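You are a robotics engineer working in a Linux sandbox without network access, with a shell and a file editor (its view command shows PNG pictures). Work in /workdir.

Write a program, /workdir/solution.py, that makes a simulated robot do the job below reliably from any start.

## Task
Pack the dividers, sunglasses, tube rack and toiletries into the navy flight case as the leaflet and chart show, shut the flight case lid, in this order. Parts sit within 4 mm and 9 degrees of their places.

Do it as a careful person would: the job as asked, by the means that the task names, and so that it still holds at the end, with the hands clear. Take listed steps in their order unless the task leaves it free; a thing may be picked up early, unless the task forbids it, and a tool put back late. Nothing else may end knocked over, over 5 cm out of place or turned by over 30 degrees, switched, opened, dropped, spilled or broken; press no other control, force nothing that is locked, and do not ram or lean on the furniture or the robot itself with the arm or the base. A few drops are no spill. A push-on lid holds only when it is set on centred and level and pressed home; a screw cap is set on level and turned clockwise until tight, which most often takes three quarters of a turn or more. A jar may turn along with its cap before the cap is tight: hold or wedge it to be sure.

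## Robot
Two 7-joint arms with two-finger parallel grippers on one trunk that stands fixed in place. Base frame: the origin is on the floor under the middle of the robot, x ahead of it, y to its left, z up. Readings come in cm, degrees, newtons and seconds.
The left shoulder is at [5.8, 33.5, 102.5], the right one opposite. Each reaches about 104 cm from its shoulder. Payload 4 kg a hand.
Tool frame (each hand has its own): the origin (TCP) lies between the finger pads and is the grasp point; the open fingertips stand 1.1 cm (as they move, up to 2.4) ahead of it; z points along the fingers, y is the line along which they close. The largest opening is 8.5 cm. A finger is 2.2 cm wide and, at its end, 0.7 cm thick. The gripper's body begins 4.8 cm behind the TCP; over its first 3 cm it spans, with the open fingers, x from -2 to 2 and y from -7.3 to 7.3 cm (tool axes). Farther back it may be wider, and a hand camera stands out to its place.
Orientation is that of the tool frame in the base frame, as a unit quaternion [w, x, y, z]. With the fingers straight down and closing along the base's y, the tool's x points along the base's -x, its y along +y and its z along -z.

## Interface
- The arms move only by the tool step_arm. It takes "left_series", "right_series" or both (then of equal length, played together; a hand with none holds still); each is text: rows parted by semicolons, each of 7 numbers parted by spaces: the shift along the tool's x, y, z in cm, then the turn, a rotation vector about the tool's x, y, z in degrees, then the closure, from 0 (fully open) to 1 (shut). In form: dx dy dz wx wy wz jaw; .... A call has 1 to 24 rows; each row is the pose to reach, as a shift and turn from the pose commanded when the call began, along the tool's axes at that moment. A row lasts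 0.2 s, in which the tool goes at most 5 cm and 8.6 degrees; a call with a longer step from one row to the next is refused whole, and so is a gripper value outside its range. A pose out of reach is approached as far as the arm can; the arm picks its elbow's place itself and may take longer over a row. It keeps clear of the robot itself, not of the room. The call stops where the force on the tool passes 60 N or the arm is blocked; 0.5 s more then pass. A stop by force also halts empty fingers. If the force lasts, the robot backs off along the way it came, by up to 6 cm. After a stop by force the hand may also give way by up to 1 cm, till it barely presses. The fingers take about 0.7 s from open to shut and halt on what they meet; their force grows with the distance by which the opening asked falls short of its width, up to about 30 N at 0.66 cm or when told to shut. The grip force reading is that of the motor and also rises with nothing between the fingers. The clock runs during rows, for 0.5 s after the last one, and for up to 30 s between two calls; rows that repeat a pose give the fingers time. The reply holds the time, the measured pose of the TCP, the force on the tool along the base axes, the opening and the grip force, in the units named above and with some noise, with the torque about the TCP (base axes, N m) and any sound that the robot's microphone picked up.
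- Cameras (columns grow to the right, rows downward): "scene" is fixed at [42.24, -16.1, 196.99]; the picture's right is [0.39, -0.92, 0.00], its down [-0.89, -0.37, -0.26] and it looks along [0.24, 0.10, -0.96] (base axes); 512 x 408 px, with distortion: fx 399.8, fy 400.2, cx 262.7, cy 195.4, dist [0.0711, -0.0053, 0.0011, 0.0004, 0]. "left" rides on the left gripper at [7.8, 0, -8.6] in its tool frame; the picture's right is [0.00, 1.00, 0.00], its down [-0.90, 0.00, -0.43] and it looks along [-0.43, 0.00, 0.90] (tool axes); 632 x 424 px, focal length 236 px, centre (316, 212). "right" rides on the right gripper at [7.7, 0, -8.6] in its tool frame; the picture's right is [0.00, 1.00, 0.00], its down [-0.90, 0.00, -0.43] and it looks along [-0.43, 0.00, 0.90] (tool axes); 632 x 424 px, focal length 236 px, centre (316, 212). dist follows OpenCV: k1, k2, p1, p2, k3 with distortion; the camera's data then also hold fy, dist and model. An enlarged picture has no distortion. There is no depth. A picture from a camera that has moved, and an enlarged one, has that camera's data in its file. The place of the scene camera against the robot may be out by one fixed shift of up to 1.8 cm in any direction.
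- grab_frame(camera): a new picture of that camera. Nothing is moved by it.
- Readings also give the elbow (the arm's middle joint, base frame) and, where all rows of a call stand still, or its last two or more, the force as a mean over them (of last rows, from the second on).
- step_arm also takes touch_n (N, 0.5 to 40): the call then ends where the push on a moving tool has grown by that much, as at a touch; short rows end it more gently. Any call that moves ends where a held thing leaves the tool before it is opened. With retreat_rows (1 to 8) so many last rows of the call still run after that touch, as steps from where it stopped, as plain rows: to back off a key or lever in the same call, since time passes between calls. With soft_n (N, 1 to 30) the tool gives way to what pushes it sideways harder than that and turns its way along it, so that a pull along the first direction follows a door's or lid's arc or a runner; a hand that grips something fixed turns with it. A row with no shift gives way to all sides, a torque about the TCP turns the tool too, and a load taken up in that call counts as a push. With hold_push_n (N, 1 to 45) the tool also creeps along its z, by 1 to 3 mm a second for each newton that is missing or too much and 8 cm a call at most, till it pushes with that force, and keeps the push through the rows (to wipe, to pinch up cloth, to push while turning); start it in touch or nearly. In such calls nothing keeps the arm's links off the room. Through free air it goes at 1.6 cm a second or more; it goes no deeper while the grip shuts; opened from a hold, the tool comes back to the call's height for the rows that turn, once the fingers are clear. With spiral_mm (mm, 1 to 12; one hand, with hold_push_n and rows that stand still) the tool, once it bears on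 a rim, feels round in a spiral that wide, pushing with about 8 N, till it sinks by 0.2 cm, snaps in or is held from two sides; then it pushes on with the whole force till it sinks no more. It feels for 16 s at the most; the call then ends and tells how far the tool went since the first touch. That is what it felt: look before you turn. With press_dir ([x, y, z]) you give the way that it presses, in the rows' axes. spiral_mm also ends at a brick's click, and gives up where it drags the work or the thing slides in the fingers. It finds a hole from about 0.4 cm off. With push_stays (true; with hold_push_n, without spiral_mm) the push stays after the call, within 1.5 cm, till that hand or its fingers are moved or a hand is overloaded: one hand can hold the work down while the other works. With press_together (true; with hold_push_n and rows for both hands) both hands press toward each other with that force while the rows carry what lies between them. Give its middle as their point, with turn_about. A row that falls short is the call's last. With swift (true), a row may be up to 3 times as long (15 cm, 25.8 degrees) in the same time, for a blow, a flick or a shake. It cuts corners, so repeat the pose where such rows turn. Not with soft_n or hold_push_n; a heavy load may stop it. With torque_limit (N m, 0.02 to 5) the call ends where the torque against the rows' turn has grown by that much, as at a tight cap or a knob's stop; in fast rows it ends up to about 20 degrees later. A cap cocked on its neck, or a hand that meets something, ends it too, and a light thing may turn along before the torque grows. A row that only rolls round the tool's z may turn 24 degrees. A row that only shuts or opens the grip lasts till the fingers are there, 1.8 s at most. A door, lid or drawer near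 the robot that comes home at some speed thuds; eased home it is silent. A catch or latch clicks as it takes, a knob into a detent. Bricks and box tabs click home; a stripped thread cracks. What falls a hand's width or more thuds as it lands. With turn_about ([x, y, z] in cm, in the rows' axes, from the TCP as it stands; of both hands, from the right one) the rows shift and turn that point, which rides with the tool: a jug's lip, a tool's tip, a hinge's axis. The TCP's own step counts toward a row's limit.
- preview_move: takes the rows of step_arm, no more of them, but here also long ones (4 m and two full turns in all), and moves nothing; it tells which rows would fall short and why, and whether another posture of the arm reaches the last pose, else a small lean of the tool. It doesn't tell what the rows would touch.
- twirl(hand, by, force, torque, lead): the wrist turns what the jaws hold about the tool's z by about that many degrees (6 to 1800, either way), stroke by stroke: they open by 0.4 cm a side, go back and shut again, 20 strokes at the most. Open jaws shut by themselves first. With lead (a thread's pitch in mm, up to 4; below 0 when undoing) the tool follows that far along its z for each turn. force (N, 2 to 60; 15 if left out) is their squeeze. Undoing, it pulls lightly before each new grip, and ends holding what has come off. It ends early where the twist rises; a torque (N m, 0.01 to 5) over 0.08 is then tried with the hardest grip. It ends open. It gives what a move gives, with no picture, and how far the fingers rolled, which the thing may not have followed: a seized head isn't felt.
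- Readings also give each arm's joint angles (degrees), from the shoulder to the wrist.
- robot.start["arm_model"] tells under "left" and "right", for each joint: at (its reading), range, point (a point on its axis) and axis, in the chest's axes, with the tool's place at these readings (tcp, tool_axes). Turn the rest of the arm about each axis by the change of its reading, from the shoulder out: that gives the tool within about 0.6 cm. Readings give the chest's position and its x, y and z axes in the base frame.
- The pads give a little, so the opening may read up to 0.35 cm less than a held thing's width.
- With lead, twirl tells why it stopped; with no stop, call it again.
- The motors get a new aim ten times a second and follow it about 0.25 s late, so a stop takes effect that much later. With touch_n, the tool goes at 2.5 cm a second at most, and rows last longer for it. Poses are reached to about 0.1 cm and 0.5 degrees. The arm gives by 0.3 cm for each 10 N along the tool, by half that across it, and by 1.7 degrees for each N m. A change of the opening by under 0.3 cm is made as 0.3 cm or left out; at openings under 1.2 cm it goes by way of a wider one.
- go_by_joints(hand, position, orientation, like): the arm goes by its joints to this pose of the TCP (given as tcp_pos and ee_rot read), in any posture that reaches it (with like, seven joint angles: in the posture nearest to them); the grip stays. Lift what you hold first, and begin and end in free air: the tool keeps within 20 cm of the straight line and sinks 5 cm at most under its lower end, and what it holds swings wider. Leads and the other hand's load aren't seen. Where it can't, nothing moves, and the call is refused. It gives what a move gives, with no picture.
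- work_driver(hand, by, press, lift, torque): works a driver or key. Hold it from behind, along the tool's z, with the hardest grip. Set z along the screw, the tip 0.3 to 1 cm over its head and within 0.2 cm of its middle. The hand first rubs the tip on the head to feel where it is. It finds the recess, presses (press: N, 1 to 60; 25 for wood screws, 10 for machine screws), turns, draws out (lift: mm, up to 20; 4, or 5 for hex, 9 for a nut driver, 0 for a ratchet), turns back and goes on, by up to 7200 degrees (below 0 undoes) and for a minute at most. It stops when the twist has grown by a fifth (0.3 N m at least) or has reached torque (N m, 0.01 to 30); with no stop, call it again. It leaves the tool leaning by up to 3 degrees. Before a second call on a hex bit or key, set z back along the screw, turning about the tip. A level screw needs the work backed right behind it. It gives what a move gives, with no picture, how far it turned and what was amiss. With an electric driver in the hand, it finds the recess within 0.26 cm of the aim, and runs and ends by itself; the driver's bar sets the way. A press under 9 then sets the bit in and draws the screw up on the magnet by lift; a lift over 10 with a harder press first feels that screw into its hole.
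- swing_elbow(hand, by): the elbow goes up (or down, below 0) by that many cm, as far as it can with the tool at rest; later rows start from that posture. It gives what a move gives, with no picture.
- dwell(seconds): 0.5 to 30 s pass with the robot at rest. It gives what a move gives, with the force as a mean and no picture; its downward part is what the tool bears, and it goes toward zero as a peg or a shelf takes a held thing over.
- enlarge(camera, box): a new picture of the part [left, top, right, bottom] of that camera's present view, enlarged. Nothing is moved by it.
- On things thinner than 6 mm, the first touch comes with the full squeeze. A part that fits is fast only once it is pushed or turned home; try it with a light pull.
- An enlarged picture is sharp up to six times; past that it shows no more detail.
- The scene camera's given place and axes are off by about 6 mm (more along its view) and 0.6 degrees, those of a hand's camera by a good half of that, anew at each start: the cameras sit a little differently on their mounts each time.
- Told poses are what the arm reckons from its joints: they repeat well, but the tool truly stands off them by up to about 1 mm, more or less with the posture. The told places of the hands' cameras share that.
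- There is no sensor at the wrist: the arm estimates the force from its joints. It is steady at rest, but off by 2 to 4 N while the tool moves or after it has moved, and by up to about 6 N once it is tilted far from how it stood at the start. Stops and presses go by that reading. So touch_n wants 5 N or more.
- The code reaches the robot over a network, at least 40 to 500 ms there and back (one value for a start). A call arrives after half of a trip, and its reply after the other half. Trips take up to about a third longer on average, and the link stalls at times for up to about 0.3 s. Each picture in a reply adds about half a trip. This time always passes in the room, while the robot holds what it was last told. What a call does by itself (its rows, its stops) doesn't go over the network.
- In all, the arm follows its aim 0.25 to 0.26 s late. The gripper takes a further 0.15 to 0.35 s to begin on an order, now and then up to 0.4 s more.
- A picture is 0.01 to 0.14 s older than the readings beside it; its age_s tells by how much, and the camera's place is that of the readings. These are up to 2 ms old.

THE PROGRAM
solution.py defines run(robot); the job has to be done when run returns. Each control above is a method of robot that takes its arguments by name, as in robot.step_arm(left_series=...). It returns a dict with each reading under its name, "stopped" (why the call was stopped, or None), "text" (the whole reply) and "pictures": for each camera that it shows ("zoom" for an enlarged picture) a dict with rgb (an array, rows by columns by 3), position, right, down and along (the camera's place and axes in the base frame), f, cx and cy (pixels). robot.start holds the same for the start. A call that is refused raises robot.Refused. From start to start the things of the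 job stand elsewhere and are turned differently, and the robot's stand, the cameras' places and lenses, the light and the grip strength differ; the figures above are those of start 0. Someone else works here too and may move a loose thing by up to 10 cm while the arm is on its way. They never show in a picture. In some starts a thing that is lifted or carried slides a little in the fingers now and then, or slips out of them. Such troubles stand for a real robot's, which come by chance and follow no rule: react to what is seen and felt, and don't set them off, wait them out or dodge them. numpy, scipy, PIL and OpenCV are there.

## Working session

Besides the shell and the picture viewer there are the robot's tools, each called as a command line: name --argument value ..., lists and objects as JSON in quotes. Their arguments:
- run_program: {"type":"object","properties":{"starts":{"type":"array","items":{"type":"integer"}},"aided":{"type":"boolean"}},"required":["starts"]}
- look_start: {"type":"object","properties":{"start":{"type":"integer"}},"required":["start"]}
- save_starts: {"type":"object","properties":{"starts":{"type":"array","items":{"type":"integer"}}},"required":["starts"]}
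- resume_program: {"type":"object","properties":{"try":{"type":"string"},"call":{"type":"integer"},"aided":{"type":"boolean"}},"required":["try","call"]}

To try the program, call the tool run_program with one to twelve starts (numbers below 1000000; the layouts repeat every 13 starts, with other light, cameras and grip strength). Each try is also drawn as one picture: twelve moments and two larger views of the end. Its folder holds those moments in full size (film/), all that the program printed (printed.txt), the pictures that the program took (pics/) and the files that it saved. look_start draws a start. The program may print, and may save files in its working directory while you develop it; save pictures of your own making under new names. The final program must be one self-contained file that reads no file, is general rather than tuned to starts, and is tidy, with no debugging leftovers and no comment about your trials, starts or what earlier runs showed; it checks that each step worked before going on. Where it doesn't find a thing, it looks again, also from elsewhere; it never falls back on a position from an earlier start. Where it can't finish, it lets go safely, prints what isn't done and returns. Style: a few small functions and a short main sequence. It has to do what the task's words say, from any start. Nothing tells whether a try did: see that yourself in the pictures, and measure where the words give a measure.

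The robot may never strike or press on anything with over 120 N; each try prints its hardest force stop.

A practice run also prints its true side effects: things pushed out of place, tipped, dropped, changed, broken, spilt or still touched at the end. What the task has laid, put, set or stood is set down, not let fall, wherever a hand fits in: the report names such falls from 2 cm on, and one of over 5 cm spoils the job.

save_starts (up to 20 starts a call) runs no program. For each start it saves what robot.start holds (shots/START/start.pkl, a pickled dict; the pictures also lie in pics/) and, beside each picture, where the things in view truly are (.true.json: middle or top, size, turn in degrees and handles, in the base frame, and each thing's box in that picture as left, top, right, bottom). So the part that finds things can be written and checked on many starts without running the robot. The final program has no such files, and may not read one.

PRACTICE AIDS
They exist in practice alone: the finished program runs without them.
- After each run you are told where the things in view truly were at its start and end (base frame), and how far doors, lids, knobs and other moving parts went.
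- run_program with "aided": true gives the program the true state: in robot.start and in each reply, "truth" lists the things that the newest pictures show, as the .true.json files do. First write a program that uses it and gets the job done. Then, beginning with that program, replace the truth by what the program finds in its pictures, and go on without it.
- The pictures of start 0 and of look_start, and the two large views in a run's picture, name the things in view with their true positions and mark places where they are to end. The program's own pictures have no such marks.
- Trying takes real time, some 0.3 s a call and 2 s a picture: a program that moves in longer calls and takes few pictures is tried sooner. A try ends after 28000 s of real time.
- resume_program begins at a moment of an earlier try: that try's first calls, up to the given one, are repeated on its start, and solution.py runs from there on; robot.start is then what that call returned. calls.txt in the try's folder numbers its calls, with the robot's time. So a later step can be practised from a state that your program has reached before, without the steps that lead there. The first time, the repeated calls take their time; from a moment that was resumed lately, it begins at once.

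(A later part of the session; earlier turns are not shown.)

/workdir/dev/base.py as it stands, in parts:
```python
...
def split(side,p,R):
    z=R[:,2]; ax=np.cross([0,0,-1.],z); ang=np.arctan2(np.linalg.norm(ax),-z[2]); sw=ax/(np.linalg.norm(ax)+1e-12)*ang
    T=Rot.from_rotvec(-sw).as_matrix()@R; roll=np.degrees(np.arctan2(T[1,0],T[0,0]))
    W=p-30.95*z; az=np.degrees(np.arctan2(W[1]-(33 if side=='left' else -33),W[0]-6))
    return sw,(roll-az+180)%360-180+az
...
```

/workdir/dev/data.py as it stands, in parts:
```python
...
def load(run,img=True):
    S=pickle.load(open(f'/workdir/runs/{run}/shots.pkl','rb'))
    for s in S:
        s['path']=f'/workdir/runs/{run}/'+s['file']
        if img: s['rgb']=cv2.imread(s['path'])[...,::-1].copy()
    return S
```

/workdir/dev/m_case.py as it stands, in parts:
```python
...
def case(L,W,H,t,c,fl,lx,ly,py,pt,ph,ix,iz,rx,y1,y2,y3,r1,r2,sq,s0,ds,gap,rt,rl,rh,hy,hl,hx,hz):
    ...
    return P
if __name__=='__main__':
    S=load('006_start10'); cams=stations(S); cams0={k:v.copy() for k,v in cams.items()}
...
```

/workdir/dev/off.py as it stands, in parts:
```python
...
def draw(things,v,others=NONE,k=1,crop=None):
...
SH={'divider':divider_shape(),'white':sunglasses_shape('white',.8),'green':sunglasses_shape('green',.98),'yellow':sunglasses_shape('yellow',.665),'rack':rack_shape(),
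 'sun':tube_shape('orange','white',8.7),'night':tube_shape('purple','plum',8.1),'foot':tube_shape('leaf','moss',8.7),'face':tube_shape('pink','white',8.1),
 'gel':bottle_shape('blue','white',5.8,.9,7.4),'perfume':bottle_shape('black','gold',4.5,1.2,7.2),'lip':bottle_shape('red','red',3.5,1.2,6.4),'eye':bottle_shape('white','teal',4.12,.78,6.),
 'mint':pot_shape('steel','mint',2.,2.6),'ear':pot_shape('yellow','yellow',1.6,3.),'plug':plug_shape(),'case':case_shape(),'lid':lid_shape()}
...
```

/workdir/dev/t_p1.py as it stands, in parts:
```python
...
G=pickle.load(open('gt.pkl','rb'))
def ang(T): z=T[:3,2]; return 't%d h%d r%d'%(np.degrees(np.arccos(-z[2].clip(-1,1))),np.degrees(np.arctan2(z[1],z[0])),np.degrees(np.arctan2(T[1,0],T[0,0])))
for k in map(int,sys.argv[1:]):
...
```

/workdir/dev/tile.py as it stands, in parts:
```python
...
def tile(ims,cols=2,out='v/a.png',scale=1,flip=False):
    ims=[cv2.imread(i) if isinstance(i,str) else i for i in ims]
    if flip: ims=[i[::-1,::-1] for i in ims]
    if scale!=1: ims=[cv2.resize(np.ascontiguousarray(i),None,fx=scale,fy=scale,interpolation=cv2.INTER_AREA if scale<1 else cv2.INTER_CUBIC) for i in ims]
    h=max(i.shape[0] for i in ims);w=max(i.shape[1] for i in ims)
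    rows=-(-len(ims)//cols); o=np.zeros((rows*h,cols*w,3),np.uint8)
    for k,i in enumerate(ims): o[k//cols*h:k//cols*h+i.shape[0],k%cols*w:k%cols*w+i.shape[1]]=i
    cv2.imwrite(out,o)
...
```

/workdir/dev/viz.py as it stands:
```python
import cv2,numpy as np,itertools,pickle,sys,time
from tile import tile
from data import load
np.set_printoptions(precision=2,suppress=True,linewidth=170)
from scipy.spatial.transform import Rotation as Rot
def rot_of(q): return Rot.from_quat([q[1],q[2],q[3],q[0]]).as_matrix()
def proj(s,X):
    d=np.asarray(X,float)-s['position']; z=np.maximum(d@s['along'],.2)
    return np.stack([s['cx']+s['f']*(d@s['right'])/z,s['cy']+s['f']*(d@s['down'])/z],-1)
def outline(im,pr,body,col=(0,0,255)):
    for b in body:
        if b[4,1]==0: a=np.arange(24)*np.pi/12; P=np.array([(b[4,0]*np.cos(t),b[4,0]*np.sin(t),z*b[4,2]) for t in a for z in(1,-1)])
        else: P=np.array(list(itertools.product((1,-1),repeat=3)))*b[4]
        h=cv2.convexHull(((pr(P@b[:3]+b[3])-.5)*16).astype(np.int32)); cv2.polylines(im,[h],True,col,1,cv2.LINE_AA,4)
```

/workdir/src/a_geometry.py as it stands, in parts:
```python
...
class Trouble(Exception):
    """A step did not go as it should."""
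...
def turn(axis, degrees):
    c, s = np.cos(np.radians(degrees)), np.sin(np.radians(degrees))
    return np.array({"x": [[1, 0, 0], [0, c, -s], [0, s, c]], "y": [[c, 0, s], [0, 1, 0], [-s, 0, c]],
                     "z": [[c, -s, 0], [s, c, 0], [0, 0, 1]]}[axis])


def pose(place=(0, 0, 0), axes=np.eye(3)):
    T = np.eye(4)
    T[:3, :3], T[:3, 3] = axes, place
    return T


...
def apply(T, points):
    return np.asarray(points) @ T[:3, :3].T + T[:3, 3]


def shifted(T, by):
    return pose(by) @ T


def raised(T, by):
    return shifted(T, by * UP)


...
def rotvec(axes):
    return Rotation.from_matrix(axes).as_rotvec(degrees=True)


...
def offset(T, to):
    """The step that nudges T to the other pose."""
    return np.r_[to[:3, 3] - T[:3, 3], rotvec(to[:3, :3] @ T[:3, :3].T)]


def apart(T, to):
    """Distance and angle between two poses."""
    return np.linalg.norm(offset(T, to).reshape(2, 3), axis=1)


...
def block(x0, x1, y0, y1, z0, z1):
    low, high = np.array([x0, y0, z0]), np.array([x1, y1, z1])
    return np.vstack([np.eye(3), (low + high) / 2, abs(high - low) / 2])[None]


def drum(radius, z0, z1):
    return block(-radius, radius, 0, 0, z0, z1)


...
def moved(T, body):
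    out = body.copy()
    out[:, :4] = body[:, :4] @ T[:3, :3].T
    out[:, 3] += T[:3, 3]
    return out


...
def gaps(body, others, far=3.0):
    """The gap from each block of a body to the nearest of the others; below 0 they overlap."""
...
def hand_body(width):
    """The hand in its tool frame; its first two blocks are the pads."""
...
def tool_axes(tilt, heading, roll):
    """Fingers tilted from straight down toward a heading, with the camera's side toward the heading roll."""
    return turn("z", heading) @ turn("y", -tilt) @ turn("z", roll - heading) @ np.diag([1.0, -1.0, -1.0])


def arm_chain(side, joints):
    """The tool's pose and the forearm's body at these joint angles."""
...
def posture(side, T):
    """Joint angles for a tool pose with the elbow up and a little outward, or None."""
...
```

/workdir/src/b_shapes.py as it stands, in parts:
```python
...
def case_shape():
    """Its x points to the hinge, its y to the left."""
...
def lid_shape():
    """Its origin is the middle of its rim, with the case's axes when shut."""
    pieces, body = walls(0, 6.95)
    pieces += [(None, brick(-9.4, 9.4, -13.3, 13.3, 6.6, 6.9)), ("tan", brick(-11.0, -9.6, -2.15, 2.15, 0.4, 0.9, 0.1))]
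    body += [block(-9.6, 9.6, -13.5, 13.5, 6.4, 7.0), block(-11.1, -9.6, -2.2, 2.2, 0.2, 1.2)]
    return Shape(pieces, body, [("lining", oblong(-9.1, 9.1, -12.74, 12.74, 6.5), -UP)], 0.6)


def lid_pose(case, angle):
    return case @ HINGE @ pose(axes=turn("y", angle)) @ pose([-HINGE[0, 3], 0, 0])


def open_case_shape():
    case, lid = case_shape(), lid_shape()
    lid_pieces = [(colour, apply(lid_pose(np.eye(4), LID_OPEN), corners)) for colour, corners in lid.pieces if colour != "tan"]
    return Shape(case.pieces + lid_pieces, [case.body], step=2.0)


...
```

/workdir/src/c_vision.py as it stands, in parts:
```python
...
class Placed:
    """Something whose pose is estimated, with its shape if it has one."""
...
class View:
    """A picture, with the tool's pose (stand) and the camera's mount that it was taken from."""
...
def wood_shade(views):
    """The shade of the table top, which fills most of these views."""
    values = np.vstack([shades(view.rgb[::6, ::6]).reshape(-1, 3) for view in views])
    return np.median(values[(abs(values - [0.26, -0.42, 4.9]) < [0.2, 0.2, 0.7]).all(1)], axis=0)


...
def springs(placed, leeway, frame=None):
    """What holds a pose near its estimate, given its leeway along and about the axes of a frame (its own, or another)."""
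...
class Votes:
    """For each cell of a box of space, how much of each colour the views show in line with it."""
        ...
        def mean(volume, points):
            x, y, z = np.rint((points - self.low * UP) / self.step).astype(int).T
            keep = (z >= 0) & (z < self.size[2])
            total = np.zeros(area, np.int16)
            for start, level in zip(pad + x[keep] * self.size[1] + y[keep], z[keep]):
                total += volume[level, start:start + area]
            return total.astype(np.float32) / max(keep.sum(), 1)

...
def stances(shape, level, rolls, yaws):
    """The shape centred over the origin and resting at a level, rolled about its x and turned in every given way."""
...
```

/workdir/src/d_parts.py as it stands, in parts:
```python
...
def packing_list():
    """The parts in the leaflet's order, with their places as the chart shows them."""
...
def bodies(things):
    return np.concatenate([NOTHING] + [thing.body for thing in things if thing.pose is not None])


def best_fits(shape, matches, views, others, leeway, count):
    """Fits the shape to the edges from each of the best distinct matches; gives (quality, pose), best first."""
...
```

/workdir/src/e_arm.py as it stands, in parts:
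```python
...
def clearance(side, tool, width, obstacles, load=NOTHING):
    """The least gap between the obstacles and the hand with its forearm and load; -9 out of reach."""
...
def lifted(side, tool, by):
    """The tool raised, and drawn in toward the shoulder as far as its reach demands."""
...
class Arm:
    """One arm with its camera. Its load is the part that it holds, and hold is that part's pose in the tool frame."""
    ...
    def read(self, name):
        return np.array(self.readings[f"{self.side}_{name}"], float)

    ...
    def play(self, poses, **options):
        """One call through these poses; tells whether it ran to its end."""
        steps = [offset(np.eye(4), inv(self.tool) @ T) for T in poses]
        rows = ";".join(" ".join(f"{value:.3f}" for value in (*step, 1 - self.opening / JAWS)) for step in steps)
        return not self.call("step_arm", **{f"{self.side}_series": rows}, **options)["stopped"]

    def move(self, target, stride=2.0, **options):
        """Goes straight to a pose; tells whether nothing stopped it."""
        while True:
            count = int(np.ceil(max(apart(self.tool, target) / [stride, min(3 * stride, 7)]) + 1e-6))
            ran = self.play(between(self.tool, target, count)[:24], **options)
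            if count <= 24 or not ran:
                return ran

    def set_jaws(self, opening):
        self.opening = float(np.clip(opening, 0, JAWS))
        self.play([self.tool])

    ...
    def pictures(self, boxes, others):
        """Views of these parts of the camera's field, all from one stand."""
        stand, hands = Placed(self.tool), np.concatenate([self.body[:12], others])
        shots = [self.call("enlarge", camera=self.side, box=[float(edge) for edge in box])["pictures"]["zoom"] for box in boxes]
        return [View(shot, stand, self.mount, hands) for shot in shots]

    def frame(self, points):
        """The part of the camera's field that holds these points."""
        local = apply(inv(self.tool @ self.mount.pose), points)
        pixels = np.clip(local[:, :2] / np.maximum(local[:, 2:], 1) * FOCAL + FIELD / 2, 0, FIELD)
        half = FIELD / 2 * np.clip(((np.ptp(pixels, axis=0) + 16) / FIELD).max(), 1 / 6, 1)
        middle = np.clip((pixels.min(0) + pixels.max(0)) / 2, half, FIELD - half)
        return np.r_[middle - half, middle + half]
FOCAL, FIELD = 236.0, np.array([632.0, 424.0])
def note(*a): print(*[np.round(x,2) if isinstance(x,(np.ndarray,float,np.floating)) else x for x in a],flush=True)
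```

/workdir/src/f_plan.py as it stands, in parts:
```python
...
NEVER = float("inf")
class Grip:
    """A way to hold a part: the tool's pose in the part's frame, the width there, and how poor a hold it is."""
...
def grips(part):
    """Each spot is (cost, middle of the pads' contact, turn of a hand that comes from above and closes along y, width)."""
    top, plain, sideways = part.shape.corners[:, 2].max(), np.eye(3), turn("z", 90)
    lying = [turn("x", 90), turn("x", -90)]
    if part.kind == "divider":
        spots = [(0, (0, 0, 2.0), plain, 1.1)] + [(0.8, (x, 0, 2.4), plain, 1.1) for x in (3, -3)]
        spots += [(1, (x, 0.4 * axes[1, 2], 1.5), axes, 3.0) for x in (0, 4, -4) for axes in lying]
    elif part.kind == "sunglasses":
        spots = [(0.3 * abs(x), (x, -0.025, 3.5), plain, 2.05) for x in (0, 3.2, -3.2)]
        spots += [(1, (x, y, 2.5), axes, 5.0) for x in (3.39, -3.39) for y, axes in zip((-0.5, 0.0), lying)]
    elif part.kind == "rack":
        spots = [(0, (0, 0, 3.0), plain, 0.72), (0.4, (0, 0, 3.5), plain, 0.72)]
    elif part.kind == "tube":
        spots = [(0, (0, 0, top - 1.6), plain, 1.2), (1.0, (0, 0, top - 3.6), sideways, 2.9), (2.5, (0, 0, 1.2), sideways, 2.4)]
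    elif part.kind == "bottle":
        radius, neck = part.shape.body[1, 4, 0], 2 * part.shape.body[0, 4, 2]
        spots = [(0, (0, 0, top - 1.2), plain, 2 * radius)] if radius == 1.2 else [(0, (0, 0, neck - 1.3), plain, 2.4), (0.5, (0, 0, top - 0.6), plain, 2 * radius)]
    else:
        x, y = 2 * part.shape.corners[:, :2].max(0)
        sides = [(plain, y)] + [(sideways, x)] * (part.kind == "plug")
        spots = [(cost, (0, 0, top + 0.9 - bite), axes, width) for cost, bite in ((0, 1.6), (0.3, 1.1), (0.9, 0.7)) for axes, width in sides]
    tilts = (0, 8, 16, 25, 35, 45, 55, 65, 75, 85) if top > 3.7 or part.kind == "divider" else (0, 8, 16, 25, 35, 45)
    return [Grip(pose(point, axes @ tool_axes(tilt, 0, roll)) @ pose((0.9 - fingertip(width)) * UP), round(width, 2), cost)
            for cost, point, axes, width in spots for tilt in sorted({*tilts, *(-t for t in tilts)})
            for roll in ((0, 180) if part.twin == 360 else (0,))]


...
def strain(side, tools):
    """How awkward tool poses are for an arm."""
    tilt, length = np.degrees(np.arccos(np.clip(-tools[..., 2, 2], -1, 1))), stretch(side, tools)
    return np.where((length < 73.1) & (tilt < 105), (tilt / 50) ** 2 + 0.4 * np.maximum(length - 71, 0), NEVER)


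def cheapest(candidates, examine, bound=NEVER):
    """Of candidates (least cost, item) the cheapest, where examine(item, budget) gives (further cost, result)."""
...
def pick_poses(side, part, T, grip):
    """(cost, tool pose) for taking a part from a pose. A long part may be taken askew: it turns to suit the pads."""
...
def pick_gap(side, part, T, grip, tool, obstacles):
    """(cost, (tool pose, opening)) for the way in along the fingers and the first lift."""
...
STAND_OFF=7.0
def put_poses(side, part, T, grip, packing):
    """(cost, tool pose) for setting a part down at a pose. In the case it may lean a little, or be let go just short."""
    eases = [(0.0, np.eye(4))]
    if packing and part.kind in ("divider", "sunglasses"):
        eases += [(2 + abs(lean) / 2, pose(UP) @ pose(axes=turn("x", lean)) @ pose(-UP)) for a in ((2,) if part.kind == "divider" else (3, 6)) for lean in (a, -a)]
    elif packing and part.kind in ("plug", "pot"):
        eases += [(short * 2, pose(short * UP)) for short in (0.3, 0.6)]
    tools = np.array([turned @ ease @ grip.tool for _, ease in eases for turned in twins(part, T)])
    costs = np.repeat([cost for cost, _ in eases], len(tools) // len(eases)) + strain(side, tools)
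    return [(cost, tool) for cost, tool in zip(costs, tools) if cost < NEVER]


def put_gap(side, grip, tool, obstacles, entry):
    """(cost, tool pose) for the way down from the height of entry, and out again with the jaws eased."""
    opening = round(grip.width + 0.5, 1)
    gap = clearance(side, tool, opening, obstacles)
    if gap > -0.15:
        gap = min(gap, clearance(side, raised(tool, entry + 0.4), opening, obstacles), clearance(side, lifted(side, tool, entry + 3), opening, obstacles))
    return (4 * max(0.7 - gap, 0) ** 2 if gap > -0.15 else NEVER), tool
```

```bash
cd /workdir/src; python - <<'E'
s=open('f_plan.py').read()
s=s.replace('''    elif packing and part.kind in ("plug", "pot"):
        eases += [(short * 2, pose(short * UP)) for short in (0.3, 0.6)]
''','''    if packing:
        shorts = {"sunglasses": (0.4, 0.8, 1.2), "plug": (0.3, 0.6), "pot": (0.3, 0.6)}.get(part.kind, ())
        eases += [(cost + 1.5 * short, raised(ease, short)) for cost, ease in eases for short in shorts]
''')
s=s.replace("spots = [(0.3 * abs(x), (x, -0.025, 3.5), plain, 2.05) for x in (0, 3.2, -3.2)]","spots = [(0.3 * abs(x), (x, -0.025, z), plain, 2.05) for x, z in ((0, 3.8), (3.2, 3.8), (-3.2, 3.2))]")
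s+='''

class Planner:
    """Works out how the hands can bring one part from where it is to its place."""

    def __init__(self, part, goal, obstacles, spots):
        self.part, self.goal, self.obstacles, self.spots = part, goal, obstacles, spots
        self.grips = grips(part)

    @lru_cache(None)
    def poses(self, side, grip, at, taking):
        T = self.part.pose if at == "here" else self.goal if at == "goal" else self.stages[at]
        options = pick_poses(side, self.part, T, grip) if taking else put_poses(side, self.part, T, grip, at == "goal")
        return T, options, min([cost for cost, _ in options], default=NEVER)

    @lru_cache(None)
    def take(self, side, grip, at):
        """(cost, (tool pose, opening)) for taking the part."""
        T, options, _ = self.poses(side, grip, at, True)
        return cheapest(options, lambda tool, _: pick_gap(side, self.part, T, grip, tool, self.obstacles[side]))

    @lru_cache(None)
    def put(self, side, grip, at):
        """(cost, tool pose) for setting the part down."""
        entry = ENTRY[self.part.kind] if at == "goal" else 0.5
        return cheapest(self.poses(side, grip, at, False)[1], lambda tool, _: put_gap(side, grip, tool, self.obstacles[side], entry))

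    @lru_cache(None)
    def carry(self, start, end, bound=NEVER):
        """(cost, (side, grip)) for bringing the part from one resting place to another in a single hold."""
        def least(side, grip):
            return self.poses(side, grip, start, True)[2] + self.poses(side, grip, end, False)[2]

        def examine(item, budget):
            cost = self.put(*item, end)[0]
            return (cost + self.take(*item, start)[0] if cost < NEVER else cost) - least(*item), item
        return cheapest([(grip.cost + least(side, grip), (side, grip)) for side in SIDES for grip in self.grips], examine, bound)

    @cached_property
    def stages(self):
        """Upright poses on the bare table from which the part can be taken afresh."""
        yaws = np.arange(0, self.part.twin or 1, 45)
        return [pose(spot, turn("z", yaw)) for spot in self.spots for yaw in yaws]

    def stage(self, first_leg):
        """(cost, stage) for going by way of the table, where first_leg(stage) is the cost of getting there."""
        best = NEVER, None
        for at in range(len(self.stages)):
            cost = first_leg(at)
            if cost < best[0] - DETOUR:
                best = min(best, (cost + self.carry(at, "goal", 12)[0] + DETOUR, at), key=lambda option: option[0])
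            if best[0] < DETOUR + 6 + 0.5 * at:
                break
        return best

    def deliver(self, side, grip):
        """(cost, where to set the part down) from a hold."""
        direct = self.put(side, grip, "goal")[0], "goal"
        return direct if direct[0] < DETOUR + 2 else min(direct, self.stage(lambda at: self.put(side, grip, at)[0]), key=lambda option: option[0])

    def hand_over(self, side, grip):
        """(cost, (the other hand's grip, the part's pose in the air)) for passing the part on."""
        other, giver = OTHER[side], moved(grip.tool, hand_body(round(min(grip.width + 1.2, JAWS), 1)))

        def examine(taken, budget):
            gap = min(gaps(moved(taken.tool @ pose(-back * UP), hand_body(round(taken.width + 2.3, 1))), giver).min() for back in (0, 3, 7))
            if gap < 0.8:
                return NEVER, None
            cost, meeting = cheapest(zip(strain(side, MEETINGS @ grip.tool) + strain(other, MEETINGS @ taken.tool), MEETINGS), lambda T, _: meet(T, taken))
            return (NEVER, None) if meeting is None else (max(2 - gap, 0) + 0.3 * cost + self.deliver(other, taken)[0], (taken, meeting))

        def meet(T, taken):
            joints = posture(side, T @ grip.tool)
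            if joints is None or clearance(side, T @ grip.tool, grip.width, self.obstacles[None]) < 2:
                return NEVER, None
            obstacles = np.concatenate([self.obstacles[None], arm_chain(side, joints)[1]])
            return (0 if min(clearance(other, T @ taken.tool @ pose(-back * UP), JAWS, obstacles) for back in (0, STAND_OFF)) > 2 else NEVER), T

        options = [(taken.cost + min(self.poses(other, taken, "goal", False)[2], DETOUR), taken) for taken in self.grips if taken.width < 2.5]
        return cheapest(options, examine)

    def first_hold(self):
        """The hand and the grip to begin with."""
        cost, hold = self.carry("here", "goal")
        if cost > DETOUR + 4:
            staged, at = self.stage(lambda at: self.carry("here", at, 16)[0])
            hold = self.carry("here", at, 16)[1] if staged < cost else hold
        if hold is None and self.part.kind in ("divider", "sunglasses"):
            takes = sorted(((self.take(side, grip, "here")[0] + grip.cost, side, grip) for side in SIDES for grip in self.grips), key=lambda take: take[0])
            hold = next(((side, grip) for cost, side, grip in takes if cost < NEVER and self.hand_over(side, grip)[1]), None)
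        if hold is None:
            raise Trouble(f"no hand can take the {self.part.name}")
        return hold
DETOUR=4.0
OTHER={'left':'right','right':'left'}
ENTRY={'divider':3.4,'sunglasses':3.4,'rack':3.4,'tube':1.5,'bottle':1.5,'plug':.9,'pot':.9}
MEETINGS=np.array([pose((58,y,100),turn('z',yaw)@turn('x',roll)) for y in (0,12,-12) for yaw in range(0,360,30) for roll in range(0,360,30)])
'''
open('f_plan.py','w').write(s)
E
cat > g_bench.py <<'E'
from f_plan import *
import time
# ---------------------------------------------------------------- the work place

STATIONS = [(50, 8, 102, 30, 0, 0), (60, 18, 102, 10, 0, 80), (72, 30, 106, 28, -10, -20), (66, 46, 100, 35, -70, -80), (50, 38, 102, 30, 0, 0)]
TILES = [(0, 0, 316, 212), (316, 0, 632, 212), (0, 190, 316, 402), (316, 190, 632, 402)]
WELL_SEEN = {"divider": 0.45, "sunglasses": 0.5, "rack": 0.6, "tube": 0.35, "bottle": 0.45, "plug": 0.3, "pot": 0.33}


def station(side, x, y, z, tilt, heading, roll):
    """A tool pose given for the left arm, mirrored for the right one."""
    s = SIDES[side]
    return pose((x, s * y, z), tool_axes(tilt, s * heading, s * roll))


class Bench:
    """The robot's arms and all that is known of the table."""

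    def __init__(self, robot):
        readings = dict(robot.start)
        self.arms = {side: Arm(robot, side, readings) for side in SIDES}
        self.case, self.lid = Placed(None, case_shape()), Placed(None, lid_shape())
        self.parts, self.packed = packing_list(), []
        self.walls = np.concatenate([block(40, 150, -99, 99, 0, 90), block(79, 150, -99, 99, 0, 100)])
        self.bare = np.zeros((0, 3))

    @property
    def level(self):
        return self.case.pose[2, 3]

    def holder(self, part):
        return self.case if part.holder == "case" else next(other for other in self.parts if other.kind == "rack")

    def goal(self, part):
        return self.holder(part).pose @ part.place

    def things(self, *without):
        return bodies([thing for thing in [self.case, self.lid] + self.parts if thing not in without])

    def obstacles(self, arm, *without):
        return np.concatenate([self.walls, self.things(arm.load, *without), self.arms[OTHER[arm.side]].body])

    def rest(self, side):
        """Where an idle hand waits, with its camera on the case."""
        y = 0 if self.case.pose is None else np.clip(self.case.pose[1, 3], -10, 10)
        return shifted(station(side, 46, 32, 102, 55, -50, -50), [0, y, 0])

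    def travel(self, arm, target):
        waypoints = [station(arm.side, 55, y, 104, 25, 0, 0) for y in (30, 5)]
        arm.travel(target, self.obstacles(arm), waypoints)

    def park(self, arm):
        if apart(arm.tool, self.rest(arm.side))[0] > 2:
            self.travel(arm, self.rest(arm.side))
        if arm.opening and not arm.load:
            arm.set_jaws(0)

    def look(self, points):
        """A close view of these points from each camera that has them before it."""
        views = []
        for side, arm in self.arms.items():
            local = apply(inv(arm.tool @ arm.mount.pose), points.mean(0))
            if (abs(local[:2]) * FOCAL < local[2] * FIELD / 2).all():
                views += arm.pictures([arm.frame(points)], self.arms[OTHER[side]].body)
        return views

    def tour(self):
        """Views of the whole table, taken by each empty hand in turn."""
        views = []
        for side, arm in self.arms.items():
            self.park(self.arms[OTHER[side]])
            arm.set_jaws(0)
            own = []
            for place in STATIONS:
                self.travel(arm, station(side, *place))
                own += arm.pictures(TILES, self.arms[OTHER[side]].body)
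            arm.mount.wood = wood_shade(own)
            views += own
            self.park(arm)
        return views

    def find_case(self, views):
        """Finds the case with its open lid, and by it how the cameras sit on the hands."""
        votes = Votes(views, (40, -50, 66), (105, 50, 106), 1.2, NOTHING)
        matches = votes.matches(open_case_shape(), [pose((0, 0, z), turn("z", yaw)) for z in np.arange(68, 80, 1.2) for yaw in range(-60, 61, 6)])
        results = []
        for _, T in matches[:3]:
            self.case.pose = T
            seen = fit([self.case], views[::2] + views[1::4], springs(self.case, FLAT), (1.5, 1.2, 1.0, 0.7, 0.5, 0.3), NOTHING)
            results.append((seen[self.case][0], self.case.pose))
        self.case.pose = max(results, key=lambda result: result[0])[1]
        quality = self.refine([], views)[self.case][0]
        note('case',quality,self.case.pose[:3,3],[round(float(r[0]),2) for r in results])
        if quality < 0.4:
            raise Trouble("the open case is not to be seen")

    def refine(self, parts, views):
        """Fits the case, these parts and the cameras' places to all the views together."""
        free = springs(self.case, FLAT)
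        for arm in self.arms.values():
            free |= springs(arm.mount, [0.35] * 3 + [0.4] * 3)
        for view in views:
            free |= springs(view.stand, [0.04] * 3 + [0.05] * 3)
        for part in parts:
            free |= springs(part, LOOSE)
        seen = fit([self.case] + parts, views, free, (0.5, 0.4, 0.3, 0.2, 0.1, 0.1), self.things(self.case, *parts))
        self.lid.pose = lid_pose(self.case.pose, LID_OPEN)
        return seen

    def find_parts(self, views, fallen):
        """Searches the views for the parts whose poses are not known."""
        lost = [part for part in self.parts if part.pose is None]
        votes = Votes(views, (44, -62, self.level + 0.2), (104, 58, self.level + 9.5), 0.4, self.things())
        found = []
        for shape, part in {part.shape: part for part in lost}.items():
            matches = votes.matches(shape, part.stances(self.level + 0.2, fallen))
            fits = best_fits(shape, matches, views, self.things(), LOOSE, 24 if shape.radius > 7 else 6)
            found += [(quality - WELL_SEEN[part.kind], shape, T) for quality, T in fits]
        for margin, shape, T in sorted(found, key=lambda result: -result[0]):
            part = next((part for part in lost if part.shape is shape and part.pose is None), None)
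            if part and margin > 0 and gaps(moved(T, shape.body), bodies(self.parts)).min() > -0.6:
                part.pose = T
                note('  found',part.name,margin+WELL_SEEN[part.kind],apply(T,shape.centre))
        wood = votes.shares[:2, 0].sum(0).reshape(votes.size[:2]) > 50
        room = cv2.distanceTransform(np.pad(cv2.medianBlur(wood.astype(np.uint8), 5), 1), cv2.DIST_L2, 5)[1:-1, 1:-1] * votes.step
        return np.c_[votes.low[:2] + votes.step * np.argwhere(room > 0), room[room > 0]][::7]

    def survey(self):
        """Looks the table over and brings all poses up to date."""
        views, first = self.tour(), self.case.pose is None
        if getattr(self,'keep',None): self.keep(views)
        if first:
            self.find_case(views)
        for part in self.parts:
            if part.pose is not None and part not in self.packed:
                if fit([part], views, springs(part, LOOSE), COARSE[2:], self.things(part))[part][0] < WELL_SEEN[part.kind]:
                    part.pose = None
        self.bare = self.find_parts(views, not first)
        self.refine([part for part in self.parts if part.pose is not None and part not in self.packed], views)
        if any(part.pose is None for part in self.parts):
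            self.find_parts(views, True)
        self.walls = np.concatenate([block(0, 150, -99, 99, 0, self.level), block(0, 150, -99, -61, 0, self.level + 15)])
        note('missing',[p.name for p in self.parts if p.pose is None],'case',self.case.pose[:3,3],*[offset(CAMERA,a.mount.pose).round(2) for a in self.arms.values()])

    def spots(self, part):
        """Places on the bare table with room for a part, the handiest first."""
        room = np.minimum(self.bare[:, 2], 4 + part.shape.radius)
        worth = room - 0.12 * np.hypot(2 * (self.bare[:, 0] - 64), self.bare[:, 1] - self.case.pose[1, 3])
        spots, others = [], self.things(part)
        for x, y, room in self.bare[np.argsort(-worth)]:
            spot = np.array([x, y, self.level])
            if room > np.linalg.norm(part.shape.corners[:, :2], axis=1).max() + 0.5 and all(np.linalg.norm(spot - other) > 8 for other in spots):
                if gaps(moved(pose(spot), drum(part.shape.radius, 0, 5)), others).min() > 0.5:
                    spots.append(spot)
            if len(spots) == 5:
                break
        return spots

    def planner(self, part):
        fixed = np.concatenate([self.walls, self.things(part)])
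        obstacles = {side: np.concatenate([fixed, moved(self.rest(OTHER[side]), hand_body(0.0))]) for side in SIDES}
        return Planner(part, self.goal(part), obstacles | {None: fixed}, self.spots(part))
E
cat > h_work.py <<'E'
from g_bench import *
# ---------------------------------------------------------------- handling
DEBUG=lambda *a,**k:None
STAND = [0.1] * 3 + [0.1] * 3


def outline(thing, T=None):
    return apply(thing.pose if T is None else T, thing.shape.corners)


def confirm(bench, part):
    """Looks whether a resting part is still where it was seen, and corrects its pose."""
    views, before = bench.look(outline(part)), part.pose
    free = springs(part, [0.4, 0.4, 0.15, 1.5, 1.5, 5] if part.pose[2, 2] > 0.9 else [0.2] * 3 + [3] * 3)
    for view in views:
        free |= springs(view.stand, [0.05] * 6)
    quality, length = fit([part], views, free, COARSE[1:], bench.things(part))[part]
    note('  confirm',quality,length,offset(before,part.pose)); DEBUG('confirm',[part],views,bench.things(part))
    return quality > 0.75 * WELL_SEEN[part.kind]


def measure(bench, arm, leeway, holder=None, reaches=FINE):
    """Measures how the load sits in the hand and, given a holder, where the hand is against that."""
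    part, tool = arm.load, arm.tool
    part.pose = tool @ arm.hold
    points = outline(part)
    if holder:
        foot = points[points[:, 2] < points[:, 2].min() + 4.5]
        points = np.vstack([foot + [1.2, 1.2, 0], foot - [1.2, 1.2, 0], outline(part, bench.goal(part))[:, :] * [1, 1, 0] + [1, 1, bench.level + INSERT]])
    views, things = bench.look(points), [part] + [holder] * bool(holder)
    free = springs(part, leeway, tool)
    for view in views:
        free |= springs(view.stand, STAND if holder else [0.02] * 6)
    seen = fit(things, views, free, reaches, bench.things(*things))
    stand = next((view.stand.pose for view in views if view.mount is arm.mount), tool)
    note('  measure',*[np.array(seen[t]) for t in things],'hold',offset(arm.hold,inv(stand)@part.pose),'stand',offset(tool,stand)); DEBUG('measure',things,views,bench.things(*things))
    arm.bias, arm.hold = stand @ inv(tool) @ arm.bias, inv(stand) @ part.pose
    return seen[part][0]


def close_on(arm, part, grip):
    arm.set_jaws(0)
    note('  gripped',arm.read('width'),'of',grip.width,arm.read('gripper_force'),arm.read('wrist_force'))
    if arm.read("width") < min(0.4 * grip.width, grip.width - 0.5):
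        raise Trouble(f"the fingers missed the {part.name}")
    arm.load, arm.hold = part, inv(grip.tool)


def pick(bench, part):
    planner = bench.planner(part)
    side, grip = planner.first_hold()
    cost, (tool, opening) = planner.take(side, grip, "here")
    note(part.name,side,'grip',grip.point,grip.width,ang(tool),'cost',cost,'opening',opening)
    arm = bench.arms[side]
    bench.park(bench.arms[OTHER[side]])
    arm.set_jaws(opening)
    bench.travel(arm, tool @ pose(-STAND_OFF * UP))
    before = part.pose
    if not confirm(bench, part):
        raise Trouble(f"the {part.name} is not where it was")
    tool = shifted(tool, apply(part.pose @ inv(before), tool[:3, 3]) - tool[:3, 3])
    arm.move(tool @ pose(-4.5 * UP))
    if not arm.move(tool, 0.5, touch_n=8):
        note('  touched',offset(arm.tool,tool))
    close_on(arm, part, grip)
    arm.move(lifted(side, arm.tool, 3), 0.6)
    measure(bench, arm, [0.5, 0.15, 0.5, 3, 6, 3], reaches=COARSE)
    return arm


def put(bench, arm, tool, packing):
    part, side = arm.load, arm.side
    seat, entry = tool @ arm.hold, ENTRY[part.kind] if packing else 0.5
    obstacles = bench.obstacles(arm)
    above = max((lifted(side, tool, entry + by) for by in (2.5, 5, 8)), key=lambda T: min(clearance(side, T, arm.width, obstacles, arm.cargo), 1.2))
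    note('  put',ang(tool),'packing',packing)
    bench.travel(arm, above)
    holder = bench.holder(part) if packing else None
    measure(bench, arm, [0.4, 0.15, 0.4, 2, 4, 2], holder, COARSE)
    for _ in range(3):
        arm.move(raised(seat, entry + 0.4) @ inv(arm.hold), 1.0)
        measure(bench, arm, [0.1, 0.1, 0.1, 1, 1, 1], holder)
        miss = offset(arm.tool @ arm.hold, raised(seat, entry + 0.4))
        note('  miss',miss)
        if np.linalg.norm(miss[:2]) < 0.04:
            break
    arm.move(raised(seat, entry + 0.3) @ inv(arm.hold), 1.0)
    floor = bench.goal(part)[2, 3] if packing else bench.level
    ran = arm.move(raised(seat, -0.2 * (seat[2, 3] < floor + 0.1)) @ inv(arm.hold), 0.15, touch_n=6)
    short = (arm.tool @ arm.hold)[2, 3] - seat[2, 3]
    note('  down',ran,offset(seat,arm.tool@arm.hold),arm.read('wrist_force'))
    if short > 0.3:
        arm.play([arm.tool] * 4, hold_push_n=8, spiral_mm=3, press_dir=(-UP @ arm.tool[:3, :3]).tolist())
        note('  spiral',offset(seat,arm.tool@arm.hold),arm.readings['text'][-300:])
        ran = arm.move(raised(arm.tool,seat[2,3]-(arm.tool@arm.hold)[2,3]), 0.15, touch_n=8)
        note('  down',ran,offset(seat,arm.tool@arm.hold),arm.read('wrist_force'))
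    part.pose = bench.goal(part) @ pose(axes=turn('z',round(rotvec(bench.goal(part)[:3,:3].T@seat[:3,:3])[2]/180)*180*(part.twin==180))) if packing else seat
    arm.set_jaws(arm.width + 0.7)
    arm.load = None
    arm.move(raised(arm.tool, 2.5), 0.5)
    arm.move(lifted(side, arm.tool, 4))
    confirm(bench, part)
    note('  rests',offset(bench.goal(part),part.pose))


def hand_over(bench, giver, grip, meeting):
    part, taker = giver.load, bench.arms[OTHER[giver.side]]
    note('  hand over',grip.point,ang(meeting@inv(giver.hold)),ang(meeting@grip.tool))
    bench.travel(giver, meeting @ inv(giver.hold))
    measure(bench, giver, [0.4, 0.15, 0.4, 3, 4, 3], reaches=COARSE)
    taker.set_jaws(grip.width + 2.3)
    bench.travel(taker, part.pose @ grip.tool @ pose(-STAND_OFF * UP))
    measure(bench, giver, [0.3, 0.15, 0.3, 2, 3, 2], reaches=COARSE)
    taker.move(part.pose @ grip.tool @ pose(-4.5 * UP))
    taker.move(part.pose @ grip.tool, 0.5, touch_n=8)
    close_on(taker, part, grip)
    giver.set_jaws(giver.width + 1.4)
    giver.load = None
    giver.move(giver.tool @ pose(-STAND_OFF * UP), 1.0)
    bench.park(giver)
    measure(bench, taker, [0.4, 0.15, 0.4, 3, 4, 3], reaches=COARSE)
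    return taker


def pack(bench, part):
    arm = None
    for _ in range(8):
        arm = arm or pick(bench, part)
        planner, grip = bench.planner(part), Grip(inv(arm.hold), arm.width)
        cost, where = planner.deliver(arm.side, grip)
        if cost == NEVER:
            cost, plan = planner.hand_over(arm.side, grip)
            if plan is None: raise Trouble('no way on')
            arm = hand_over(bench, arm, *plan)
            continue
        put(bench, arm, planner.put(arm.side, grip, where)[1], where == "goal")
        if where == "goal":
            bench.packed.append(part)
            return
        arm = None
def ang(T): z=T[:3,2]; return 't%d h%d r%d'%(np.degrees(np.arccos(-z[2].clip(-1,1))),np.degrees(np.arctan2(z[1],z[0])),np.degrees(np.arctan2(T[1,0],T[0,0])))
E
cat > ../dev/rt.py <<'E'
"""run-time helpers for development"""
import os,sys,pickle,time,traceback
os.environ['OMP_NUM_THREADS']=os.environ['OPENBLAS_NUM_THREADS']='1'
sys.path.insert(0,'/workdir/src')
import h_work
from h_work import *
cv2.setNumThreads(1)
np.set_printoptions(precision=2,suppress=True,linewidth=200)
def pack_views(views):
    return [dict(jpg=cv2.imencode('.png',v.rgb[...,::-1])[1],f=v.f,middle=v.middle,stand=v.stand.pose,sid=id(v.stand),mount=v.mount.pose,side=v.mount.side,wood=v.mount.wood,hands=v.hands) for v in views]
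N=[0]
def debug(tag,things,views,others):
    N[0]+=1
    pickle.dump(dict(tag=tag,things=[(getattr(t,'name','case'),t.pose) for t in things],views=pack_views(views),others=others),open('d%03d.pkl'%N[0],'wb')); print('    #%d'%N[0])
h_work.DEBUG=debug
def start(robot):
    b=Bench(robot)
    for s,a in b.arms.items(): a.mount.side=s
    def keep(views):
        N[0]+=1; pickle.dump(pack_views(views),open('survey%03d.pkl'%N[0],'wb'))
    b.keep=keep
    return b
def number(): return int(os.getcwd().split('start')[-1].split('_')[0])
E
cat > ../solution.py <<'E'
import sys; sys.path.insert(0,'/workdir/dev')
from rt import *
def run(robot):
    t0=time.time(); b=start(robot)
    try:
        b.survey(); note('time',time.time()-t0,time.process_time())
        for p in b.parts:
            pack(b,p); note('time',time.time()-t0,time.process_time(),b.arms['left'].readings['time'])
    except Exception: traceback.print_exc(file=sys.stdout)
E
cd ../dev; python -c "
from rt import *
for s in SIDES:
    for p in STATIONS: print(posture(s,station(s,*p)))
"
```

```text
[ -4.29  23.06 -62.41 103.71  54.68  57.74 -80.75]
[  -6.03   33.31  -41.52   73.96   27.54   72.33 -115.58]
[-21.41  33.93 -40.55  70.91  25.42  54.8    1.64]
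[-41.27  49.45 -31.43  54.02 -11.81  81.01 101.5 ]
[-83.93  18.23 -91.33 117.64  34.33  36.14 -25.88]
[ -4.29  23.06 -62.41 103.71  54.68  57.74 -80.75]
[  -6.03   33.31  -41.52   73.96   27.54   72.33 -115.58]
[-21.41  33.93 -40.55  70.91  25.42  54.8    1.64]
[-41.27  49.45 -31.43  54.02 -11.81  81.01 101.5 ]
[-83.93  18.23 -91.33 117.64  34.33  36.14 -25.88]
```

run_program --starts '[8]'

```text
start 8: the program ran to its end; ended at 317 s after 189 calls; force stops 0; side effects: white shades is still touched; picture: runs/011_start8/film.png
truly, at the start (base frame, cm): tan divider middle [53.9, 28.3, 76.1], turned -91.0 degrees; tan divider middle [59.1, 28.2, 76.1], turned -91.0 degrees; tan divider middle [57.6, 16.9, 75.5], turned 3.0 degrees; folded white sunglasses middle [87.0, 24.6, 76.5], turned -111.0 degrees; folded green sunglasses middle [69.4, 28.0, 77.1], turned -91.0 degrees; folded yellow sunglasses middle [76.4, 33.5, 77.1], turned -92.0 degrees; cream tube rack middle [73.9, -21.3, 76.0], turned -92.0 degrees; sun cream tube middle [61.5, -41.9, 78.4], turned -147.0 degrees; night cream tube middle [70.5, -44.4, 78.1], turned -61.0 degrees; foot cream tube middle [86.7, -30.8, 78.4], turned -78.0 degrees; face wash tube middle [71.7, -52.1, 78.1], turned 85.0 degrees; hand gel bottle middle [52.1, -15.5, 77.7], turned -25.0 degrees; perfume roller middle [85.5, -38.3, 77.6], turned 157.0 degrees; lip balm stick middle [64.0, -48.8, 77.2], turned 114.0 degrees; eye drop bottle middle [53.9, -5.9, 77.0], turned -117.0 degrees; mint tin middle [56.6, -28.1, 75.3], turned -98.0 degrees
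truly, at the end (base frame, cm): tan divider middle [70.6, 5.2, 76.0], turned 90.0 degrees; tan divider middle [67.0, 5.2, 76.0], turned 90.0 degrees; tan divider middle [74.2, 5.2, 76.0], turned -90.0 degrees; folded white sunglasses middle [87.4, 24.5, 79.3], turned -114.0 degrees; folded green sunglasses middle [69.4, 28.0, 77.1], turned -91.0 degrees; folded yellow sunglasses middle [76.4, 33.5, 77.1], turned -92.0 degrees; cream tube rack middle [73.9, -21.3, 76.0], turned -92.0 degrees; sun cream tube middle [61.5, -41.9, 78.4], turned -147.0 degrees; night cream tube middle [70.5, -44.4, 78.1], turned -61.0 degrees; foot cream tube middle [86.7, -30.8, 78.4], turned -78.0 degrees; face wash tube middle [71.7, -52.1, 78.1], turned 85.0 degrees; hand gel bottle middle [52.1, -15.5, 77.7], turned -25.0 degrees; perfume roller middle [85.5, -38.3, 77.6], turned 157.0 degrees; lip balm stick middle [64.0, -48.8, 77.2], turned 114.0 degrees; eye drop bottle middle [53.9, -5.9, 77.0], turned -117.0 degrees; mint tin middle [56.6, -28.1, 75.3], turned -98.0 degrees
 confirm 0.83 75.04 [-0.   -0.01 -0.08  0.02  0.1  -0.09]
    #12
  rests [-0.   -0.01 -0.08  0.02  0.1  -0.09]
time 128.68 31.05 244.1
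divider left grip [0. 0. 2.] 1.1 t0 h17 r88 cost 0.0 opening 3.4
  confirm 0.65 86.31 [-0.02  0.01 -0.07 -0.29 -0.3   0.03]
    #13
  gripped 1.09 of 1.1 35.2 [0.  1.7 1.9]
  measure [ 0.68 58.2 ] hold [-0.02  0.04  0.07  0.23 -0.26 -0.1 ] stand [-0.   -0.   -0.01  0.   -0.    0.  ]
    #14
  put t0 h-126 r-90 packing True
  measure [ 0.53 57.2 ] [  0.69 366.58] hold [ 0.03  0.17 -0.29 -2.81 -0.35 -0.19] stand [ 0.12 -0.06  0.03  0.06  0.04 -0.  ]
    #15
  measure [ 0.64 57.96] [  0.71 339.98] hold [-0.03 -0.07  0.17  0.74  0.34  0.23] stand [-0.01  0.02  0.06  0.03 -0.01  0.06]
    #16
  miss [-0.11 -0.07  0.07  0.33  0.79  0.29]
  measure [ 0.68 59.64] [  0.72 333.56] hold [-0.02 -0.04  0.01  0.68  0.04 -0.01] stand [ 0.02 -0.05 -0.03  0.02 -0.    0.01]
    #17
  miss [-0.05 -0.01  0.17  0.02  0.34  0.26]
  measure [ 0.66 57.48] [  0.72 331.63] hold [ 0.02 -0.04 -0.11  0.77  0.18 -0.04] stand [ 0.02  0.02  0.02  0.02  0.06 -0.02]
    #18
  miss [ 0.01  0.08 -0.12 -0.22  0.97 -0.25]
  down True [ 0.04 -0.07  0.08 -0.11 -0.15  0.16] [-2.4  0.3  4.7]
  confirm 0.78 74.83 [ 0.05 -0.01 -0.1   0.3  -0.18  0.29]
    #19
  rests [ 0.05 -0.01 -0.1   0.3  -0.18  0.29]
time 152.65 32.47 293.0
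white sunglasses left grip [ 0.   -0.02  3.8 ] 2.05 t39 h-62 r-124 cost 4.86 opening 5.5
  confirm 0.7 142.5 [ 0.03 -0.01 -0.02 -0.14  0.1  -0.17]
    #20
  gripped 2.4 of 2.05 34.6 [ 0.  -1.1  1.9]
  measure [  0.38 150.04] hold [ 0.1  -0.47 -0.14  3.05  5.49  4.19] stand [-0. -0. -0. -0.  0.  0.]
    #21
  put t19 h-91 r-86 packing True
Traceback (most recent call last):
  File "solution.py", line 8, in run
    pack(b,p); note('time',time.time()-t0,time.process_time(),b.arms['left'].readings['time'])
    ~~~~^^^^^
  File "/workdir/src/h_work.py", line 136, in pack
    put(bench, arm, planner.put(arm.side, grip, where)[1], where == "goal")
    ~~~^^^^^^^^^^^^^^^^^^^^^^^^^^^^^^^^^^^^^^^^^^^^^^^^^^^^^^^^^^^^^^^^^^^^
  File "/workdir/src/h_work.py", line 77, in put
    bench.travel(arm, above)
    ~~~~~~~~~~~~^^^^^^^^^^^^
  File "/workdir/src/g_bench.py", line 50, in travel
    arm.travel(target, self.obstacles(arm), waypoints)
    ~~~~~~~~~~^^^^^^^^^^^^^^^^^^^^^^^^^^^^^^^^^^^^^^^^
  File "/workdir/src/e_arm.py", line 118, in travel
    raise Trouble(f"the {self.side} arm finds no clear way")
a_geometry.Trouble: the left arm finds no clear way
```

```bash
cd /workdir/dev; cat > show.py <<'E'
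"""show.py RUN n n n ... : overlays of debug dumps"""
from off import *
import glob
PL={p.name:p.shape for p in packing_list()}; PL['case']=SH['case']; PL['lid']=SH['lid']
def unpack(L):
    V=[]; st={}; mo={}
    for d in L:
        m=mo.setdefault(d['side'],Placed(d['mount'])); m.wood=d['wood']; m.side=d['side']
        rgb=cv2.imdecode(d['jpg'],1)[...,::-1].copy()
        v=View(dict(rgb=rgb,f=d['f'],cx=d['middle'][0],cy=d['middle'][1]),st.setdefault(d['sid'],Placed(d['stand'])),m,d['hands']); v.rgb=v.raw=rgb; v.side=d['side']; V.append(v)
    return V
def folder(r): return glob.glob('/workdir/runs/'+r.replace('_','_start') )[0]
def dump(run,n):
    d=pickle.load(open(folder(run)+'/d%03d.pkl'%n,'rb')); T=[]
    for name,p in d['things']: t=Placed(p,PL[name]); t.name=name; T.append(t)
    return T,unpack(d['views']),d['others']
if __name__=='__main__':
    ims=[]
    for a in sys.argv[1:]:
        if '_' in a: run=a; continue
        raw=a.endswith('r'); T,V,O=dump(run,int(a.rstrip('r')))
        for v in V:
            im=draw([] if raw else T,v,O); cv2.putText(im,'%s #%s'%(run,a),(4,16),0,.55,(255,255,255),2); ims.append(im)
    tile(ims,2 if len(ims)<5 else 3 if len(ims)%3==0 else 4,'/workdir/v/a.png',1 if len(ims)<5 or len(ims)%3==0 else .75)
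E
sed -n '1,48p' ../runs/011_start8/printed.txt; python show.py 011_8 15 18 21
```

```text
case 0.64 [68.14 -0.04 73.87] [0.39, 0.39, 0.39]
  found earplug pot 0.76 [52.17 11.32 75.44]
  found foot cream 0.65 [ 86.89 -30.86  78.15]
  found divider 0.73 [57.72 16.84 75.42]
  found night cream 0.63 [ 70.57 -44.4   78.03]
  found white sunglasses 0.7 [87.04 24.55 76.38]
  found face wash 0.55 [ 71.71 -52.13  78.09]
  found eye drops 0.65 [53.99 -5.96 76.97]
  found divider 0.64 [53.99 28.22 76.06]
  found divider 0.64 [59.17 28.13 76.01]
  found green sunglasses 0.68 [69.51 27.91 77.01]
  found tube rack 0.78 [ 73.99 -21.35  75.94]
  found sun cream 0.52 [ 61.63 -41.87  78.36]
  found lip balm 0.62 [ 64.05 -48.8   77.22]
  found perfume 0.61 [ 85.64 -38.37  77.6 ]
  found hand gel 0.59 [ 52.2  -15.5   77.66]
  found mint tin 0.44 [ 56.66 -28.13  75.26]
  found plug 0.36 [ 69.64 -35.03  75.78]
missing ['yellow sunglasses'] case [68.12 -0.05 73.86] [-0.1  -0.11  0.57 -0.08 -0.27  0.34] [-0.23  0.01  0.32  0.56 -0.07 -0.08]
time 78.12 28.51
divider left grip [0. 0. 2.] 1.1 t16 h2 r3 cost 0.66 opening 2.0
  confirm 0.6 71.4 [-0.01 -0.07 -0.08 -1.27 -0.01  0.02]
    #2
  gripped 1.09 of 1.1 34.8 [ 0.5  0.4 -0.6]
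  measure [ 0.68 65.55] hold [ 0.13  0.14  0.   -1.97  0.16 -0.39] stand [ 0.01  0.    0.    0.   -0.    0.  ]
    #3
  put t15 h-82 r-90 packing True
  measure [ 0.75 56.82] [  0.7  361.09] hold [-0.04  0.03 -0.04 -0.41 -0.03 -0.28] stand [ 0.16 -0.01  0.09 -0.01  0.04  0.03]
    #4
  measure [ 0.7  53.03] [  0.7  320.25] hold [ 0.01 -0.01 -0.    0.3   0.03  0.07] stand [-0.03 -0.   -0.01  0.    0.06 -0.03]
    #5
  miss [ 0.02 -0.01 -0.01 -0.   -0.02  0.24]
  down True [-0.03  0.   -0.02 -0.07 -0.19  0.03] [-0.3  0.9  3.7]
  confirm 0.84 76.05 [-0.04  0.06 -0.   -0.15  1.02 -0.02]
    #6
  rests [-0.04  0.06 -0.   -0.15  1.02 -0.02]
time 105.79 29.69 195.1
divider left grip [0. 0. 2.] 1.1 t0 h-116 r88 cost 0.0 opening 3.4
  confirm 0.7 86.31 [ 0.    0.05 -0.11  0.04 -0.61  0.05]
    #7
  gripped 1.12 of 1.1 34.7 [1.  1.  1.7]
  measure [ 0.72 61.44] hold [ 0.1   0.06 -0.14 -0.16  0.72 -0.25] stand [ 0.01 -0.    0.   -0.   -0.    0.  ]
    #8
  put t0 h76 r-90 packing True
  measure [ 0.67 61.54] [  0.74 378.5 ] hold [-0.02  0.04  0.02 -0.72 -0.27  0.07] stand [ 0.12 -0.08  0.05  0.01  0.08  0.03]
    #9
  measure [ 0.68 61.33] [  0.74 347.55] hold [-0.02  0.01  0.1  -0.31 -0.11  0.05] stand [ 0.    0.02  0.04  0.03  0.06 -0.05]
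    #10
```

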